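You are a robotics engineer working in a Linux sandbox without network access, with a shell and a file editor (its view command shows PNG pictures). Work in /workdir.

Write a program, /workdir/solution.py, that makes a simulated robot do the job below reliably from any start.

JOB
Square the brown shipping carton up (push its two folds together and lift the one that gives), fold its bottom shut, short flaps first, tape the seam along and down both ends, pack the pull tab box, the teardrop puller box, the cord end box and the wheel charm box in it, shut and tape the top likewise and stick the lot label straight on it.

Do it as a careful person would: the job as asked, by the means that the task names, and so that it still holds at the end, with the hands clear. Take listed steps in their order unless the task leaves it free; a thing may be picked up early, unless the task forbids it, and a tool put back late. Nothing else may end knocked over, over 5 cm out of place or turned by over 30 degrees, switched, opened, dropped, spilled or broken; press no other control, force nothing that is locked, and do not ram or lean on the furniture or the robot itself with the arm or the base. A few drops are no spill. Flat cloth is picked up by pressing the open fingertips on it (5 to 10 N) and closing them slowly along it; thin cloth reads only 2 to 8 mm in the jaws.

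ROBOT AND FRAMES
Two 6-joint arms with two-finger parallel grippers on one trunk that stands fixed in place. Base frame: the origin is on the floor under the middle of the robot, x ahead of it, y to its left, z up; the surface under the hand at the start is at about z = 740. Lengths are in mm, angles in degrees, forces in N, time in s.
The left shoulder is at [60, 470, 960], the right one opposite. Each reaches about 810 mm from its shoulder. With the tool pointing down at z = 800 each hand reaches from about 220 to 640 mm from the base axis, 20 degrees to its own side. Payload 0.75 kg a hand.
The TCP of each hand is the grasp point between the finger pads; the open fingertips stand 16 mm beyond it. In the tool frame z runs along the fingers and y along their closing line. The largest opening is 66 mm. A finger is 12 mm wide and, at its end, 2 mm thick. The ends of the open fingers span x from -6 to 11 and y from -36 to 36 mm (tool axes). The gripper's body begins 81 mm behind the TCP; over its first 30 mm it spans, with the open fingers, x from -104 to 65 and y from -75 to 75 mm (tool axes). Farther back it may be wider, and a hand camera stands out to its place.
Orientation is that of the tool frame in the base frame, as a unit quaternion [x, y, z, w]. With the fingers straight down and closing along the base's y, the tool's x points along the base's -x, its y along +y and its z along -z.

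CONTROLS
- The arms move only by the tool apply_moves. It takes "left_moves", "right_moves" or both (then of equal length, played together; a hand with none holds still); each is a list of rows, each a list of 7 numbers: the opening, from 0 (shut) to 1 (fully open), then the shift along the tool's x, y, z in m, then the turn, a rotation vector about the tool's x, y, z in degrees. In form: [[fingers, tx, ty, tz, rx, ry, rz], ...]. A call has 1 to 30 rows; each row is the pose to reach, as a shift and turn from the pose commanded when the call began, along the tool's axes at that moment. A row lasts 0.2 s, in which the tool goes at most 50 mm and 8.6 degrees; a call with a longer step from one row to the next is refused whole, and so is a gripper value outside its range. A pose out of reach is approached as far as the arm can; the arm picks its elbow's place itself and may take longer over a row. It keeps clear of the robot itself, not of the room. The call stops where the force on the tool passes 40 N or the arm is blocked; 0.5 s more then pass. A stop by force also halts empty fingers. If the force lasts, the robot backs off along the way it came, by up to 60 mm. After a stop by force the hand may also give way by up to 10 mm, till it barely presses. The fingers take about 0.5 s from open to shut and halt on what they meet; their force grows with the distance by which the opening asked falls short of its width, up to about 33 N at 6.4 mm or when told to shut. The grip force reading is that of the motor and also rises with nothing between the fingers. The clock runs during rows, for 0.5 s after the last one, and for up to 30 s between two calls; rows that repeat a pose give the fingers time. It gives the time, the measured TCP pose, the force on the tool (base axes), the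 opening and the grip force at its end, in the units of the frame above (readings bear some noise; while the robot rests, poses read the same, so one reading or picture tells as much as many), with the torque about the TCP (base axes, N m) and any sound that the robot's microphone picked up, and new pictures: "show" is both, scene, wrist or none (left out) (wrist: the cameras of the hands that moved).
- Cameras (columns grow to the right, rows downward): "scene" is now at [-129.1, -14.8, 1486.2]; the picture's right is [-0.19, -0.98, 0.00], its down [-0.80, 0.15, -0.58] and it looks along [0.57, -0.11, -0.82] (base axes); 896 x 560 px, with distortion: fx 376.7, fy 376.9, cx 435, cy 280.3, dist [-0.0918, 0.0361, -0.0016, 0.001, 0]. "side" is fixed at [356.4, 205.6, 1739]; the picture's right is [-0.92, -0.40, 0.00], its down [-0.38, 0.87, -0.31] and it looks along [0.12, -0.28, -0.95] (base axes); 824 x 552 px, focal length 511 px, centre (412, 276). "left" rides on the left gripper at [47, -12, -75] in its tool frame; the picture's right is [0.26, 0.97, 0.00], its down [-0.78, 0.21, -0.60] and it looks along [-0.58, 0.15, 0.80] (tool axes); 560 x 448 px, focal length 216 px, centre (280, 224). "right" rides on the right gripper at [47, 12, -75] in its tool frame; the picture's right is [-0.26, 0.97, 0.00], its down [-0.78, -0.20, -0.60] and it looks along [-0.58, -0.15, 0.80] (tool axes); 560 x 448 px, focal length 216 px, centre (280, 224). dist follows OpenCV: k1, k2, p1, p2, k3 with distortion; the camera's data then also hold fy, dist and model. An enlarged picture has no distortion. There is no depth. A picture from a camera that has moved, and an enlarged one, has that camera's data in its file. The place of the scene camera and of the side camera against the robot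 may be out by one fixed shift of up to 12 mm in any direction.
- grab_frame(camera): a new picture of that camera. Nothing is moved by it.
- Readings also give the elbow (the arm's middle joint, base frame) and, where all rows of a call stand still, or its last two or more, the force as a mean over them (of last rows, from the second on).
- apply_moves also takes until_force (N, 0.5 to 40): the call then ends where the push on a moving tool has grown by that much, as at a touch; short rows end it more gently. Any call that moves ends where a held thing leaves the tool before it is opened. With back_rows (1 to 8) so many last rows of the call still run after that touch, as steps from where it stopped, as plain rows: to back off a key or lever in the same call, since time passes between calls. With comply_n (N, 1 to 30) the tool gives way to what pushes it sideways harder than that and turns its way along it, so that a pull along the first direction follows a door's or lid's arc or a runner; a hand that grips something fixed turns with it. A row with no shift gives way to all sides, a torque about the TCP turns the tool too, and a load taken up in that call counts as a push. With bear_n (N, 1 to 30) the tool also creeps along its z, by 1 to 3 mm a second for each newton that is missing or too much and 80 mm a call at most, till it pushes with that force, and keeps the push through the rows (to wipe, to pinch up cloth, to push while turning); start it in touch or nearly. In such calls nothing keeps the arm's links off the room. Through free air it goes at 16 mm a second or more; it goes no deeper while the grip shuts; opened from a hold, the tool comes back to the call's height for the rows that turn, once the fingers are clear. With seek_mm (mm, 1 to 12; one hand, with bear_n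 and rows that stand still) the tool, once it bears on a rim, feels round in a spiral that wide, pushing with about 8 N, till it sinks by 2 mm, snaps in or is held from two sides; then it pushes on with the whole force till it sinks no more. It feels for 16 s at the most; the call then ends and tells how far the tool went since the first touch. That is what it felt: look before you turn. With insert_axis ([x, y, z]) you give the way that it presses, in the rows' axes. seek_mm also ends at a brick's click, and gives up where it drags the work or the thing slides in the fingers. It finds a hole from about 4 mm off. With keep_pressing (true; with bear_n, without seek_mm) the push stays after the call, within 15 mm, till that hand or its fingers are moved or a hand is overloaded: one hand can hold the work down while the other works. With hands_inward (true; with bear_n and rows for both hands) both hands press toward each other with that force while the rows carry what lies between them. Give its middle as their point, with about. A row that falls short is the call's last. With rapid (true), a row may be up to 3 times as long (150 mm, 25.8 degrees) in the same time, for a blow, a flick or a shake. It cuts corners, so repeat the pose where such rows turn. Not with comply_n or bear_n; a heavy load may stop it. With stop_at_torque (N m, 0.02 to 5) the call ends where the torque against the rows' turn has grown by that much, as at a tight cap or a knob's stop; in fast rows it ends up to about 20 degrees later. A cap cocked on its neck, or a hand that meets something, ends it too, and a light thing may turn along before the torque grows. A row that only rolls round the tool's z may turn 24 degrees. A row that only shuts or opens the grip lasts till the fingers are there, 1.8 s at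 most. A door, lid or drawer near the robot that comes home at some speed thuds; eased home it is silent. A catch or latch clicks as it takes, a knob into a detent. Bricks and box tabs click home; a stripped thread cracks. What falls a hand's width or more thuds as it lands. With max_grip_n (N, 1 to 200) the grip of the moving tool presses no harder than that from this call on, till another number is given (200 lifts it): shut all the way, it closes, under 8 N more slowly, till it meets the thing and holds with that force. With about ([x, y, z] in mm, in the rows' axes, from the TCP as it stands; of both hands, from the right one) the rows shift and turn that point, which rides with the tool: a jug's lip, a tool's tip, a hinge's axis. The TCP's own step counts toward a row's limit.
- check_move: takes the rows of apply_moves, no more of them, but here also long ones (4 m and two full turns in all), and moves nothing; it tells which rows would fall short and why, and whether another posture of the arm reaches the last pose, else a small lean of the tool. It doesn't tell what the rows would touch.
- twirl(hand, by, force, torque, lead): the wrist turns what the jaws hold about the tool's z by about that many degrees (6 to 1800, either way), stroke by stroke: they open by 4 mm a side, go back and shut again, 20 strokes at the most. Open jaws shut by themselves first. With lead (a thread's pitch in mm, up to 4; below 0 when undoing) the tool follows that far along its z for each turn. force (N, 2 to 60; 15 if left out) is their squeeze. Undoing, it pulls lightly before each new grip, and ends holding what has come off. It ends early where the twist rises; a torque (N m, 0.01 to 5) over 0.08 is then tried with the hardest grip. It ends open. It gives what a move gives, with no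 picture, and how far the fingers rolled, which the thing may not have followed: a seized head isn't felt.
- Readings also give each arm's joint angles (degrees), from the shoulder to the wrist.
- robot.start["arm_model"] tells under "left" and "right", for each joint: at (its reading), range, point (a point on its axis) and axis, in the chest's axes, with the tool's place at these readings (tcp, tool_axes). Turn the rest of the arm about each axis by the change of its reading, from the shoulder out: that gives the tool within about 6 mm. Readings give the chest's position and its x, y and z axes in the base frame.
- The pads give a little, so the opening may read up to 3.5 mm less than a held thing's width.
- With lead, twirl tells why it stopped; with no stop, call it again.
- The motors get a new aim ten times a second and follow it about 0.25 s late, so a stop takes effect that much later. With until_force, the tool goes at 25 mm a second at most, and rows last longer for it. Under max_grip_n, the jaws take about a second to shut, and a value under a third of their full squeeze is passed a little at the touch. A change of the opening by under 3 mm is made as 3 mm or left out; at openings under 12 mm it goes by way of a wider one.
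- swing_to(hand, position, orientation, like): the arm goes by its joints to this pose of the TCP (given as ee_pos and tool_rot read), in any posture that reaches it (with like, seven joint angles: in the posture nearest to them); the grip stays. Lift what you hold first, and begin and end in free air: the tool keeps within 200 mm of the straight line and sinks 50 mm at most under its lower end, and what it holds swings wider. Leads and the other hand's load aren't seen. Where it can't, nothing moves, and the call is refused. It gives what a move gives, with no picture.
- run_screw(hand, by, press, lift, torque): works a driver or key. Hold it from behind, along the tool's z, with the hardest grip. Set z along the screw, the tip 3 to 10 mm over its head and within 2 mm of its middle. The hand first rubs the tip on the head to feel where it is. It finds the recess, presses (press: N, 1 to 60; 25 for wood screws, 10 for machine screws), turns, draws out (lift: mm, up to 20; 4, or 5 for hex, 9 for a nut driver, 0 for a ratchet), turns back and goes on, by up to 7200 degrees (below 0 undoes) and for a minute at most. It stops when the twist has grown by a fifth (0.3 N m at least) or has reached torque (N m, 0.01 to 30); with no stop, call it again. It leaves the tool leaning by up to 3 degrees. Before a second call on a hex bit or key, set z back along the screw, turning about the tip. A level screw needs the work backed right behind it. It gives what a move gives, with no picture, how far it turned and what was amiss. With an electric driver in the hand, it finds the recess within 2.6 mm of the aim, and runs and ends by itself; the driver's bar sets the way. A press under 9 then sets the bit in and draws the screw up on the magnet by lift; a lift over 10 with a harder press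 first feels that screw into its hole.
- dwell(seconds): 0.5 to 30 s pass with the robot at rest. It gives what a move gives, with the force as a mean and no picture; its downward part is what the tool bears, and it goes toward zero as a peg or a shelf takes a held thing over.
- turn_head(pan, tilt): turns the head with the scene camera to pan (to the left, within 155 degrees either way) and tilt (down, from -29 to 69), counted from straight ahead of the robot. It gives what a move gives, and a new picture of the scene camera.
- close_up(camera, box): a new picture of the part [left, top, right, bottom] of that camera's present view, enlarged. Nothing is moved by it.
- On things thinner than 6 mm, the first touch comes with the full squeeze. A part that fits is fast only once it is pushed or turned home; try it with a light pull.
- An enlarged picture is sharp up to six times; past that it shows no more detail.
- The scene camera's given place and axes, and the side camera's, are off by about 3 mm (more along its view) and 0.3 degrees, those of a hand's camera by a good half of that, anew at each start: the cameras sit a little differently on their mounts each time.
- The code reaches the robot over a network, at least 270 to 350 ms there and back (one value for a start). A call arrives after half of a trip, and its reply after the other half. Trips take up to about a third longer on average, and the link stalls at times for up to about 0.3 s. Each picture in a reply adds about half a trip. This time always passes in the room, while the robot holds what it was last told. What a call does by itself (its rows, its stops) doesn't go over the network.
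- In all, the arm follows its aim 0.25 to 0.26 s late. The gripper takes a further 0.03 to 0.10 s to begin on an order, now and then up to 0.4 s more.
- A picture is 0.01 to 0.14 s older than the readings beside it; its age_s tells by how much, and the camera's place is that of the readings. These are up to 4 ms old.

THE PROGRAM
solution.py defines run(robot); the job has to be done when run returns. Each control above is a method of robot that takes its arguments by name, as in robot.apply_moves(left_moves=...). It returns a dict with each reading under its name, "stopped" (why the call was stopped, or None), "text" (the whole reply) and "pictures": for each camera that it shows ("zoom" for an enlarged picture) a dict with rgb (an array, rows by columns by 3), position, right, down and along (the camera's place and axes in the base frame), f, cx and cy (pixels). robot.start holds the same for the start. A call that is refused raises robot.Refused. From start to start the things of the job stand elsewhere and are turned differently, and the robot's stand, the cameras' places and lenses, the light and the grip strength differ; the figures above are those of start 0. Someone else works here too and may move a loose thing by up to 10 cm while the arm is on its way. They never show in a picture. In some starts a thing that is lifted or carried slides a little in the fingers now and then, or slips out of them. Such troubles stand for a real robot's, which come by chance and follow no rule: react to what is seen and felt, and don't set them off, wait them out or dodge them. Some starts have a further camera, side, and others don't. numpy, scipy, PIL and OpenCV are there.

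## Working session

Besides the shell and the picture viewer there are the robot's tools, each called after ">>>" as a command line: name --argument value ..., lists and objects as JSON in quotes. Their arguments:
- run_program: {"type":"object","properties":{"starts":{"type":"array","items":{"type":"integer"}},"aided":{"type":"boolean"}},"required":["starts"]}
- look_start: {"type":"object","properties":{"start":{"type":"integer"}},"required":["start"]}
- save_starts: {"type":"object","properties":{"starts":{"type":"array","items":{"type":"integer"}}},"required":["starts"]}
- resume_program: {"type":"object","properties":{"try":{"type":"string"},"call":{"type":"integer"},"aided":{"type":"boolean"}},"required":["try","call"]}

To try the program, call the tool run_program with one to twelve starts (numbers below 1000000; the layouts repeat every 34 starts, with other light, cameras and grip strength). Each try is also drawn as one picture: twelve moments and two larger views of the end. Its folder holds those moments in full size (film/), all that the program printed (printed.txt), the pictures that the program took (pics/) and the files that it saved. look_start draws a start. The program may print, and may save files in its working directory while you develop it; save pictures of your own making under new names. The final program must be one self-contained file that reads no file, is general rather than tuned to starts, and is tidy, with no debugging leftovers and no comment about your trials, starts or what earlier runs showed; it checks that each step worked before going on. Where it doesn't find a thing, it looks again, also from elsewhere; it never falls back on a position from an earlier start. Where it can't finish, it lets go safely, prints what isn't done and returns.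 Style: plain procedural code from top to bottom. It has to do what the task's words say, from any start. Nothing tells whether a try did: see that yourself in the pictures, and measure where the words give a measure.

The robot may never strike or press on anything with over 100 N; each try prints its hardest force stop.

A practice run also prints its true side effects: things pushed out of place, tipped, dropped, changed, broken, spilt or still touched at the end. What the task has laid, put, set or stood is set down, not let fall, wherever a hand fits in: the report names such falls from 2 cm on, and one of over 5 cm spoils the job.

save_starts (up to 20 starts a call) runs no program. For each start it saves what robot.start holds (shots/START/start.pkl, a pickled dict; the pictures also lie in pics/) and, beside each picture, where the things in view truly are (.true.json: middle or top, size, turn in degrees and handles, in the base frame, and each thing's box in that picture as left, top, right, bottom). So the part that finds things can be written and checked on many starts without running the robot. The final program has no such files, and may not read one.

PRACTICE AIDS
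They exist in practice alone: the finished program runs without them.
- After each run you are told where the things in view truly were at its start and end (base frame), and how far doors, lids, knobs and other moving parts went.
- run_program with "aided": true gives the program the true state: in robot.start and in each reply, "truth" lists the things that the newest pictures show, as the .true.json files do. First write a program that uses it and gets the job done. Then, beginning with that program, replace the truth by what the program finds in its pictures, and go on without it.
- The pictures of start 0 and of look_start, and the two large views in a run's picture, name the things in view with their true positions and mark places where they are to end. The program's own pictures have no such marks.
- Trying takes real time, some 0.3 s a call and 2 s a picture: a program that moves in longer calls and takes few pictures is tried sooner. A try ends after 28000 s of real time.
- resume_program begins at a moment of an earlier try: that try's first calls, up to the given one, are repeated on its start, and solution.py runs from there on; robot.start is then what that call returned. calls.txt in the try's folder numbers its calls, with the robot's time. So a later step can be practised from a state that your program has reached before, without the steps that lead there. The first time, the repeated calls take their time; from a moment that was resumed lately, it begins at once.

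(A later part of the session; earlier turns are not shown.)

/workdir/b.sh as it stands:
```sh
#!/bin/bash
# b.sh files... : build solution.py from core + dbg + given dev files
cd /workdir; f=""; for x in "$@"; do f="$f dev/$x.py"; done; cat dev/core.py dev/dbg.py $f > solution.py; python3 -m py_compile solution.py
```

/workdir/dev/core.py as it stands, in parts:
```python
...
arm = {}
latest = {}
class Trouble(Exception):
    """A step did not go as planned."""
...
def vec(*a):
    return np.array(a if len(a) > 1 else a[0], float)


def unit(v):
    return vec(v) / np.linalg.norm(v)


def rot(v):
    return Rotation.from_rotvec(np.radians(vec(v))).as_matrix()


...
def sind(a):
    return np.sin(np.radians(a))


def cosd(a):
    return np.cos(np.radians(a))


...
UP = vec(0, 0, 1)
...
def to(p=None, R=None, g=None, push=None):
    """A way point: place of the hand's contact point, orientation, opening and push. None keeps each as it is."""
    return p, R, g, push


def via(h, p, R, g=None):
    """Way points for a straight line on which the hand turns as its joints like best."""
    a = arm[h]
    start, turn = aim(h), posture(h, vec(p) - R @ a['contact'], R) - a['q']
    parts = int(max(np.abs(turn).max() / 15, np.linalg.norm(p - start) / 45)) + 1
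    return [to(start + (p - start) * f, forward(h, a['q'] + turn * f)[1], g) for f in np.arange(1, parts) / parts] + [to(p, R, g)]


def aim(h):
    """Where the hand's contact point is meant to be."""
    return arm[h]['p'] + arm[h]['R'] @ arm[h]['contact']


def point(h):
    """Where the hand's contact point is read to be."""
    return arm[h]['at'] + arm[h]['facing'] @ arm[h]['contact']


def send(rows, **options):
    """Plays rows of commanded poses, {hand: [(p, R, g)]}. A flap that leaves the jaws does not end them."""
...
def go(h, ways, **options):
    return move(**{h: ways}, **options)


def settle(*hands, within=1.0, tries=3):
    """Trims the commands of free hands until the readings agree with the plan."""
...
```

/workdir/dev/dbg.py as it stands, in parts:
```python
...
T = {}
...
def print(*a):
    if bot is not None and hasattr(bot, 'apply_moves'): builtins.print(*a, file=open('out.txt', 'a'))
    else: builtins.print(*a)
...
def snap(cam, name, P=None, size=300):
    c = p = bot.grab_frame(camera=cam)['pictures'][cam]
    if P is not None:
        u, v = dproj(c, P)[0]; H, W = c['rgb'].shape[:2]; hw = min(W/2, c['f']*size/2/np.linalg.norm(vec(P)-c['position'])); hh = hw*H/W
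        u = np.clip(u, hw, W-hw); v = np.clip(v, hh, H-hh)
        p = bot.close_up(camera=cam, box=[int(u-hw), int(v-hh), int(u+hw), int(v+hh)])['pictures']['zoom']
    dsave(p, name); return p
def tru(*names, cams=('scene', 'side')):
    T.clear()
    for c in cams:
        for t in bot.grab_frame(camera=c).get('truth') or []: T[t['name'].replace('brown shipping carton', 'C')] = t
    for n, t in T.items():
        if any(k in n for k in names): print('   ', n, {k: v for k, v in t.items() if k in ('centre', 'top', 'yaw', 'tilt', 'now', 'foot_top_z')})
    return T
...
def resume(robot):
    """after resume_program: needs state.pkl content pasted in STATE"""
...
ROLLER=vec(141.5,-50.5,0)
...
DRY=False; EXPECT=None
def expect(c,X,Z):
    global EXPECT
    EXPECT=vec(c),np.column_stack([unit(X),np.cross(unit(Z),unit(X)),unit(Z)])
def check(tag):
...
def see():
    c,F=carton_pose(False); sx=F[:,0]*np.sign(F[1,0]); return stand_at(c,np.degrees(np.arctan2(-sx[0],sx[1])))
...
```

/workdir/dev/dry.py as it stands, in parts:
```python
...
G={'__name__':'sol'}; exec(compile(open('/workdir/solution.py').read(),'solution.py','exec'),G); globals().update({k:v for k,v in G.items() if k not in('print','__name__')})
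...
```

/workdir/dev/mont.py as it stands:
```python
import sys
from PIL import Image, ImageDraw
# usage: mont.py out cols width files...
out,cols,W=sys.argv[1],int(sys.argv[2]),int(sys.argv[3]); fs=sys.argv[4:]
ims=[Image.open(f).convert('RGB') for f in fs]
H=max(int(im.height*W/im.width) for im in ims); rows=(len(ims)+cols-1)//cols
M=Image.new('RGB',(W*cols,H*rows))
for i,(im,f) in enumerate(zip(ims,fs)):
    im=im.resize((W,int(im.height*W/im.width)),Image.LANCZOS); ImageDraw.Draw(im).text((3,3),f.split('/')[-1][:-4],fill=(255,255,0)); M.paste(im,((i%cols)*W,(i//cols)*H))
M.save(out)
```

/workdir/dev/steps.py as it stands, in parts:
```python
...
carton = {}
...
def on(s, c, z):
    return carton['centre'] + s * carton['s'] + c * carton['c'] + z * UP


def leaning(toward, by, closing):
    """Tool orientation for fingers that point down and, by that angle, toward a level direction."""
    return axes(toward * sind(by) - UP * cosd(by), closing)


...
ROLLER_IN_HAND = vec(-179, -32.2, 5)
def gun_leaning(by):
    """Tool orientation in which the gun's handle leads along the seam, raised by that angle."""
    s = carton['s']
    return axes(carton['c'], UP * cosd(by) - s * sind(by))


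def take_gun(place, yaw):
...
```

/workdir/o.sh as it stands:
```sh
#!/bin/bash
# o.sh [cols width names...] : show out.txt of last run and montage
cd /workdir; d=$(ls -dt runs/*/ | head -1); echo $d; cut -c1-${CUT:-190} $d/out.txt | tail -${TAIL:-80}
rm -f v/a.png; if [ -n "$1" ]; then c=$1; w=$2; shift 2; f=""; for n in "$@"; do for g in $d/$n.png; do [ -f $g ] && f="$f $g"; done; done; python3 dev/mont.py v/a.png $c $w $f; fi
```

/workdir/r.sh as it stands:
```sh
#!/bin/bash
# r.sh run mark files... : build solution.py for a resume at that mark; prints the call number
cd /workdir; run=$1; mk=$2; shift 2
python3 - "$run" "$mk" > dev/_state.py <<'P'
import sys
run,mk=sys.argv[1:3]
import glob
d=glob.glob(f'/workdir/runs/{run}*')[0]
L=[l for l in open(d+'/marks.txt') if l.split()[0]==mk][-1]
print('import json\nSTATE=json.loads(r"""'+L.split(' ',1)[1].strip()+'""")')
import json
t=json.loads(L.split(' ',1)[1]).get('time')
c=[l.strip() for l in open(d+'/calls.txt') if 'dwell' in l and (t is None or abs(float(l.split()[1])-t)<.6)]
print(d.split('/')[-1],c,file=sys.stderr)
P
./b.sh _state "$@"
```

View /workdir/v/a.png

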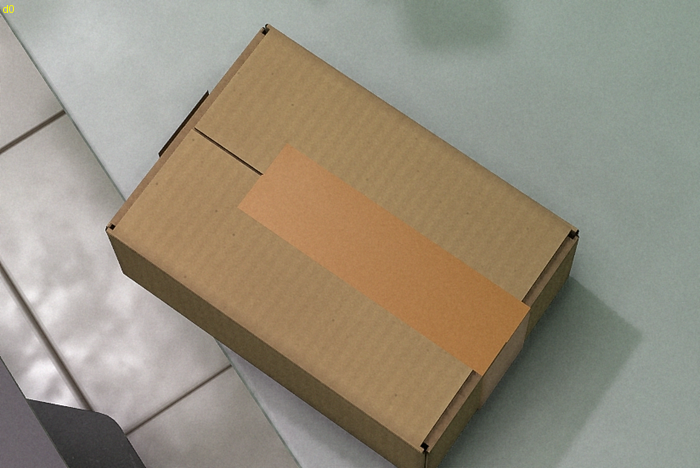

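```bash
cd /workdir
cut -c1-220 runs/051_start29/out.txt | sed 's/[a-z]bf=90 //g; s/[lr]w=88 //g' | head -30
cat > dev/e31.py <<'E'
MARKS=('gun','half')
def tr(tag=''):
    if DRY: return
    K=np.column_stack([carton['s'],carton['c'],UP]); tru(cams=('side',))
    if 'red tape gun' not in T: tru()
    g=T['red tape gun']; c=vec(g['centre']); d=unit(vec(g['handles'][0])-c); u=unit(UP-d*(UP@d)); v=np.cross(d,u); al=np.clip(cosd(g['tilt'])/u[2],-1,1)
    z=max((al*u+s*np.sqrt(1-al*al)*v for s in(1,-1)),key=lambda z:-z@arm['right']['facing'][:,2]); x=rot(-np.degrees(np.arctan2(-17.5,-93.7))*z)@d; G=np.column_stack([x,np.cross(z,x),z])
    print(f"{tag:6s} aim {K.T@(aim('right')-carton['centre'])} err {K.T@(point('right')-aim('right'))} roller {K.T@(c+G@ROLLER-carton['centre'])} a {np.degrees(np.arctan2(-G[2,0],-G[:,0]@K[:,0])):.0f} axis {np.round(K.T@z,2).tolist()}")
def run(robot):
    resume(robot); expect([378,-88,788],[-.358,.934,0],UP); top=836
    s,c=see(); take_gun(vec(512,-495,769),7); s,c=see(); a=arm['right']
    go('right', via('right', on(-172, 0, top + 190), gun_leaning(68)))
    a['contact'] = ROLLER_IN_HAND
    go('right', [to(on(-152, 0, top - 25), gun_leaning(90)), to(on(-140, 0, top - 56))], step=20)
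    settle('right'); check('gun')
    go('right', [to(on(-126, 0, top - 50)), to(on(-126, 0, top - 40),push=5 * s)], step=5); tr('touch')
    go('right', [to(on(-126, 0, top - 6))], step=5); tr('wall')
    go('right', [to(on(-126, 0, top + 16)), to(on(-108, 0, top + 20), push=[0, 0, 0]), to(on(-90, 0, top + 18))], step=5); tr('over')
    go('right', [to(on(-88, 0, top + 12)), to(on(-84, 0, top + 12),push=-6 * UP), to()], step=5); tr('edge')
    go('right', to(on(0, 0, top + 12), gun_leaning(90)), step=10)
    away = unit(.62 * s + .78 * c)
    go('left', [to(push=[0, 0, 0]), to(on(85, 15, top + 30)), to(on(66, 58, top + 30), leaning(-away, 50, np.cross(away, UP)), .45),
                to(on(62, 55, top + 4)), to(push=-14 * UP)], step=15)
    check('half')
    for x,l in ((30,75),(60,60),(75,52),(90,46),(105,42),(114,41)):
        go('right',to(on(x,0,top+12),gun_leaning(l),push=-6*UP),step=8,turn=4); tr()
    snap('side','d1',on(80,0,836),300); snap('right','d2',on(80,0,836),200)
    for t in (20,40,60,80,90):
        n=s*sind(t)+UP*cosd(t); go('right',[to(on(114,0,top)+12*n+(2*s if t<90 else 0),gun_leaning(40),push=-4*n)],step=4); tr(f't{t}')
    for z in (8,16,30,48): go('right',[to(on(126,0,top-z))],step=5); tr()
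    snap('side','d3',on(80,0,836),300); snap('right','d4',on(80,0,836),200)
    for lean in (45,50,55,60):
        go('right', [to(R=gun_leaning(lean)), to()], turn=3); tr('cut')
        if 'snap' in latest['text']: break
    go('right', [to(push=[0, 0, 0]), to(on(150, 0, top - 35), gun_leaning(65)), to(on(150, -10, top + 50), gun_leaning(75))], step=15)
    go('left', [to(push=[0, 0, 0]), to(aim('left') + 40 * UP + 30 * away), to(on(200, 150, top + 100))])
    go('right', [to(on(0, -20, top + 60), gun_leaning(90)), to(on(-130, -20, top + 60))])
    snap('side','d0',on(0,0,836),400)
E
./r.sh 059 shut steps e31; python3 dev/dry.py | cut -c1-130
```

```text
   >> heard: rip, rip
wall      t=291 d [  1.1  -0.3 862.5] yaw -0.2 tilt 1 | L [ 3.7 -3.5  2.1] R [ 7.  -2.7 -1.3] roller [-125.3   -2.1  900.4] a 89
over      t=296 d [  1.1  -0.2 862.5] yaw -0.2 tilt 1 | L [ 3.9 -3.5  2.1] R [-2.3  0.1  1.9] roller [-94.1   7.1 927.6] a 89
   >> heard: rip
edge      t=300 d [ -0.1  -0.3 861.9] yaw -0.2 tilt 0 | L [ 2.2 -3.1  2.1] R [-2.4  1.9  2.9] roller [-89.2   4.6 921.8] a 90
   >> heard: rip, rip
half      t=309 d [ -1.1   0.2 861. ] yaw 0.1 tilt 0 | L [6.4 8.3 4.4] R [-1.3  0.7  1.4] roller [  1.9   0.8 920.6] a 91
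   >> heard: rip, rip, rip
end       t=316 d [ -1.    1.3 861.3] yaw 0.1 tilt 0 | L [6.6 9.1 4.5] R [-4.8 -4.7 -0.3] roller [ 97.7  -6.  920. ] a 40
off       t=322 d [ -0.8   2.4 861.1] yaw 0.0 tilt 0 | L [ 6.9 10.4  4.4] R [0.8 4.9 5.5] roller [131.8  -0.4 904.9] a 39
edge2     t=325 d [ -0.9   2.4 861. ] yaw 0.1 tilt 0 | L [ 6.7 10.6  4.4] R [-2.1  7.2  8.5] roller [124.8   1.9 906.2] a 39
   >> heard: rip, rip
wall2     t=330 d [ -0.9   2.4 861. ] yaw 0.1 tilt 0 | L [ 6.6 10.6  4.5] R [-6.4  5.5 10.1] roller [126.5  -0.5 859.5] a 42
   >> heard: snap
cut       t=334 d [ -1.    2.6 861. ] yaw 0.1 tilt 0 | L [ 6.6 10.6  4.5] R [-6.9  7.9  6.1] roller [128.2   3.1 857.3] a 51
taped     t=342 d [ -1.3  -1.  861.1] yaw -0.1 tilt 0 | L [-0.1  2.8  0.3] R [-0.2  4.3  5. ] roller [163.2  -5.6 959. ] a 77
      C {'centre': [299.0, -105.0, 861.0], 'size': [220.0, 91.0, 4.0], 'yaw': -69.0, 'tilt': 90, 'foot_top_z': [816.0, 907.0]}
      red tape gun {'centre': [512.0, -495.0, 769.0], 'size': [307.0, 125.0, 58.0], 'yaw': 7.0, 'tilt': 0, 'foot_top_z': [740.0, 798.0], 'handles': [[421.0, -523.0, 769.0]]}
L [295] r [ 428. -219.  780.] [  40.   14.  143. -166.   71.   -8.] j3 margin 6
dry done059_start29 ['418 731.9 s dwell']
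```

>>> resume_program --try "059_start29" --call 418 --aided true

```text
start 29: the program crashed; ended at 796 s after 45 calls; force stops 1, the hardest at 40 N; side effects: lot carton front top is still touched; tape gun is still touched; picture: runs/060_start29/film.png
truly, at the start (base frame, mm): pull tab box middle [355.0, 142.0, 757.0], turned -127.0 degrees; brown shipping carton inside top [474.0, -34.0, 818.0], turned -92.0 degrees; teardrop puller box middle [342.0, 263.0, 757.0], turned 54.0 degrees; cord end box middle [557.0, 146.0, 757.0], turned -133.0 degrees; wheel charm box middle [495.0, 263.0, 757.0], turned 129.0 degrees; lot label middle [654.0, 215.0, 815.0], turned -90.0 degrees; brown shipping carton left bottom flap middle [435.0, 2.0, 748.0], turned to 0.0 degrees (shut 90.0, open 0.0); brown shipping carton front bottom flap middle [430.0, -33.0, 742.0], turned to 0.0 degrees (shut 90.0, open 0.0); brown shipping carton back bottom flap middle [425.0, -182.0, 751.0], turned to 0.0 degrees (shut 90.0, open 0.0); brown shipping carton right bottom flap middle [428.0, -218.0, 744.0], turned to -0.0 degrees (shut 90.0, open 0.0); brown shipping carton left wall middle [515.0, 0.0, 748.0], turned to 2.0 degrees (shut 90.0, open 0.0); brown shipping carton back wall middle [509.0, -185.0, 751.0], turned to 178.0 degrees (shut 90.0, open 0.0); brown shipping carton left top flap middle [595.0, -3.0, 748.0], turned to 0.0 degrees (shut 90.0, open 0.0); label feeder middle [680.0, 215.0, 777.0], turned -90.0 degrees; brown shipping carton front top flap middle [597.0, -38.0, 742.0], turned to 0.0 degrees (shut 90.0, open 0.0)
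truly, at the end (base frame, mm): brown shipping carton middle [492.0, -59.0, 787.0], turned -90.0 degrees; wheel charm box middle [432.0, -61.0, 794.0], turned 179.0 degrees; lot label middle [654.0, 215.0, 815.0], turned -90.0 degrees; brown shipping carton left top flap middle [415.0, 15.0, 829.0], turned to 89.8 degrees (shut 90.0, open 0.0); brown shipping carton left wall middle [415.0, 53.0, 787.0], turned to 90.1 degrees (shut 90.0, open 0.0); red tape gun middle [400.0, -5.0, 969.0], turned -26.0 degrees; brown shipping carton front top flap middle [454.0, -59.0, 833.0], turned to 90.1 degrees (shut 90.0, open 0.0); brown shipping carton back top flap middle [369.0, -59.0, 857.0], turned to 51.6 degrees (shut 90.0, open 0.0); brown shipping carton back wall middle [339.0, -59.0, 787.0], turned to 89.9 degrees (shut 90.0, open 0.0); brown shipping carton right top flap middle [416.0, -133.0, 829.0], turned to 89.8 degrees (shut 90.0, open 0.0); brown shipping carton right wall middle [416.0, -171.0, 787.0], turned to 90.1 degrees (shut 90.0, open 0.0); label feeder middle [680.0, 215.0, 777.0], turned -90.0 degrees; carton leaflet middle [841.0, -132.0, 873.0], turned -76.0 degrees
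truly, parts that move: brown shipping carton left bottom flap turns from 90 (shut) to 0 (open) degrees: 0 at the start, 0 to 89.7 on the way, 89.7 at the end; brown shipping carton front bottom flap turns from 90 (shut) to 0 (open) degrees: 0 at the start, 0 to 90.1 on the way, 90 at the end; brown shipping carton back bottom flap turns from 90 (shut) to 0 (open) degrees: 0 at the start, 0 to 90 on the way, 90 at the end; brown shipping carton right bottom flap turns from 90 (shut) to 0 (open) degrees: -0 at the start, -0 to 89.7 on the way, 89.7 at the end; brown shipping carton left wall turns from 90 (shut) to 0 (open) degrees: 2 at the start, 2 to 90.9 on the way, 90.1 at the end; brown shipping carton back wall turns from 90 (shut) to 0 (open) degrees: 178 at the start, 89.1 to 178 on the way, 89.9 at the end; brown shipping carton left top flap turns from 90 (shut) to 0 (open) degrees: 0 at the start, 0 to 91.9 on the way, 89.8 at the end; brown shipping carton front top flap turns from 90 (shut) to 0 (open) degrees: 0 at the start, -0.4 to 90.4 on the way, 90.1 at the end
Traceback (most recent call last):
  File "solution.py", line 749, in run
    go('right',to(on(x,0,top+12),gun_leaning(l),push=-6*UP),step=8,turn=4); tr()
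    ~~^^^^^^^^^^^^^^^^^^^^^^^^^^^^^^^^^^^^^^^^^^^^^^^^^^^^^^^^^^^^^^^^^^^^
  File "solution.py", line 269, in go
    return move(**{h: ways}, **options)
  File "solution.py", line 265, in move
    return send(rows, **options)
  File "solution.py", line 234, in send
    raise Trouble(why or 'a pose was out of reach')
<run_path>.Trouble: stopped in row 2 (right hand): the force on the tool passed its limit at 40 N (the readings are from after the stop); the commanded pose is now the measured one
```

```bash
cd /workdir; CUT=220 ./o.sh 3 520 d1 d3 d0 d2 d4 | sed 's/[a-z][bt]f=90 //g; s/[lr]w=.. //g' | grep -v gripped
```

```text
runs/060_start29/
gun       t=762 d [ -0.2   0.5 787. ] yaw 0.0 tilt 0 | L [ 3.1 -7.7  1.4] R [ 0.2  0.3 -0. ] roller [-137.3  106.8  804. ] a 90
touch  aim [-126.    0.  796.] err [27.1  1.8  5.9] roller [-91.3 116.9 834.1] a 95 axis [0.09, -0.77, -0.63]
wall   aim [-126.    0.  830.] err [34.7 -4.   4.6] roller [-83.4 102.3 859.1] a 97 axis [-0.07, -0.78, -0.62]
over   aim [-90.  -0. 854.] err [0.5 1.7 2.4] roller [-86.2 114.4 885.9] a 90 axis [0.03, -0.78, -0.63]
edge   aim [-84.  -0. 848.] err [-3.4 -5.7 -9.8] roller [-87.6 106.1 860.4] a 89 axis [0.02, -0.81, -0.59]
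half      t=784 d [ -7.6  17.2 787. ] yaw -19.7 tilt 0 btf=52 | L [-0.4 -3.1  1.8] R [ -7.6  -6.6 -14.5] roller [  0.5  91.4 858.2] a 87
       aim [ 30.   0. 848.] err [ -1.8  -9.  -14.8] roller [ 33.6 102.8 854. ] a 75 axis [-0.13, -0.81, -0.57]
       aim [ 60.   0. 848.] err [-34.   -0.6 -17.9] roller [ 20.7 120.1 855.2] a 54 axis [-0.19, -0.81, -0.56]
       aim [ 75.  -0. 848.] err [-48.1   4.5 -16.9] roller [ 16.  130.5 859.8] a 43 axis [-0.26, -0.81, -0.53]
   >> stopped in row 2 (right hand): the force on the tool passed its limit at 40 N (the readings are from after the stop); the commanded pose is now the measured oneTraceback (most recent call last):
  File "/workdir/dev/mont.py", line 6, in <module>
    H=max(int(im.height*W/im.width) for im in ims); rows=(len(ims)+cols-1)//cols
ValueError: max() iterable argument is empty
```

View /workdir/v/a.png

```text
The path /workdir/v/a.png does not exist. Please provide a valid path.
```

```bash
cd /workdir; ls runs/060_start29/film; sed -n '418,440p' runs/060_start29/calls.txt; python3 dev/mont.py v/a.png 3 520 $(ls runs/060_start29/film/*.png | sed -n 1,6p)
```

```text
00_633s.png
01_669s.png
02_704s.png
03_704s.png
04_732s.png
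05_748s.png
06_762s.png
07_763s.png
08_784s.png
09_784s.png
10_785s.png
11_796s.png
418 731.9 s dwell
419 732.2 s grab_frame
420 732.6 s grab_frame
421 737.2 s apply_moves
422 738.4 s apply_moves
423 739.6 s apply_moves
424 740.8 s apply_moves
425 743.8 s apply_moves
426 746.0 s apply_moves
427 747.8 s apply_moves
428 748.1 s grab_frame
429 748.5 s grab_frame
430 755.5 s apply_moves
431 757.1 s apply_moves
432 759.1 s apply_moves
433 760.3 s apply_moves
434 761.5 s apply_moves
435 761.8 s grab_frame
436 762.2 s grab_frame
437 762.6 s grab_frame
438 763.0 s grab_frame
439 764.5 s dwell
440 766.5 s apply_moves
```

View /workdir/v/a.png

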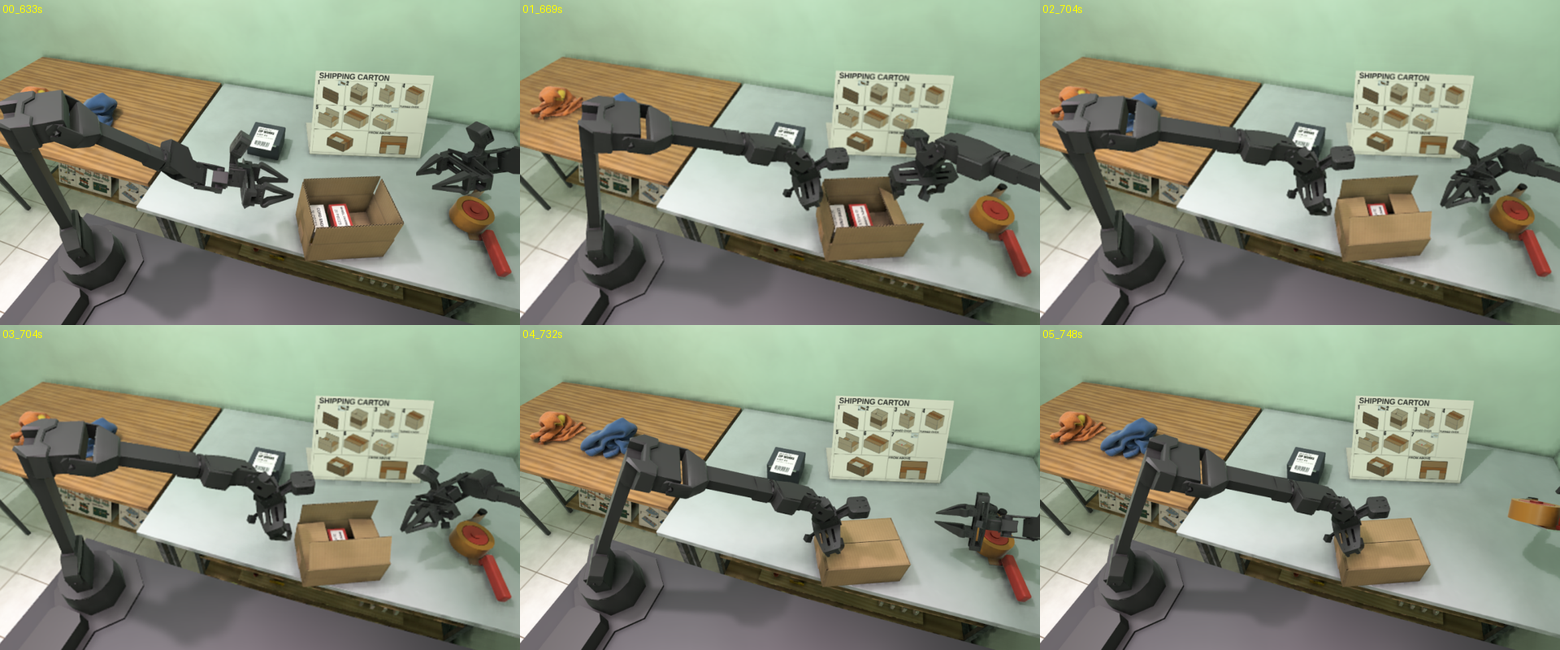

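```bash
cd /workdir && ls && wc -l dev/*.py
```

```text
__pycache__
b.sh
dev
o.sh
pics
r.sh
runs
shots
solution.py
start0
v
     2 dev/_state.py
    30 dev/c1.py
    55 dev/cal1.py
   313 dev/core.py
   127 dev/dbg.py
    41 dev/dry.py
    13 dev/e1.py
    14 dev/e10.py
    16 dev/e11.py
    19 dev/e12.py
    26 dev/e13.py
    29 dev/e14.py
    33 dev/e15.py
    35 dev/e16.py
    33 dev/e17.py
    27 dev/e18.py
    18 dev/e19.py
    14 dev/e2.py
     7 dev/e20.py
    37 dev/e21.py
    15 dev/e22.py
     9 dev/e23.py
     9 dev/e24.py
    14 dev/e25.py
     7 dev/e26.py
    25 dev/e27.py
    18 dev/e28.py
    26 dev/e29.py
    17 dev/e3.py
    20 dev/e30.py
    38 dev/e31.py
    18 dev/e4.py
    15 dev/e5.py
    20 dev/e6.py
    43 dev/e7.py
    16 dev/e8.py
    39 dev/e9.py
    18 dev/fitk.py
    31 dev/fric.py
    14 dev/kin.py
    20 dev/lay.py
   137 dev/lib0.py
    10 dev/mont.py
    12 dev/off.py
    17 dev/offl.py
    10 dev/ol.py
    18 dev/rect.py
    28 dev/srch.py
    27 dev/srch2.py
   281 dev/steps.py
     7 dev/tp.py
  1868 total
```

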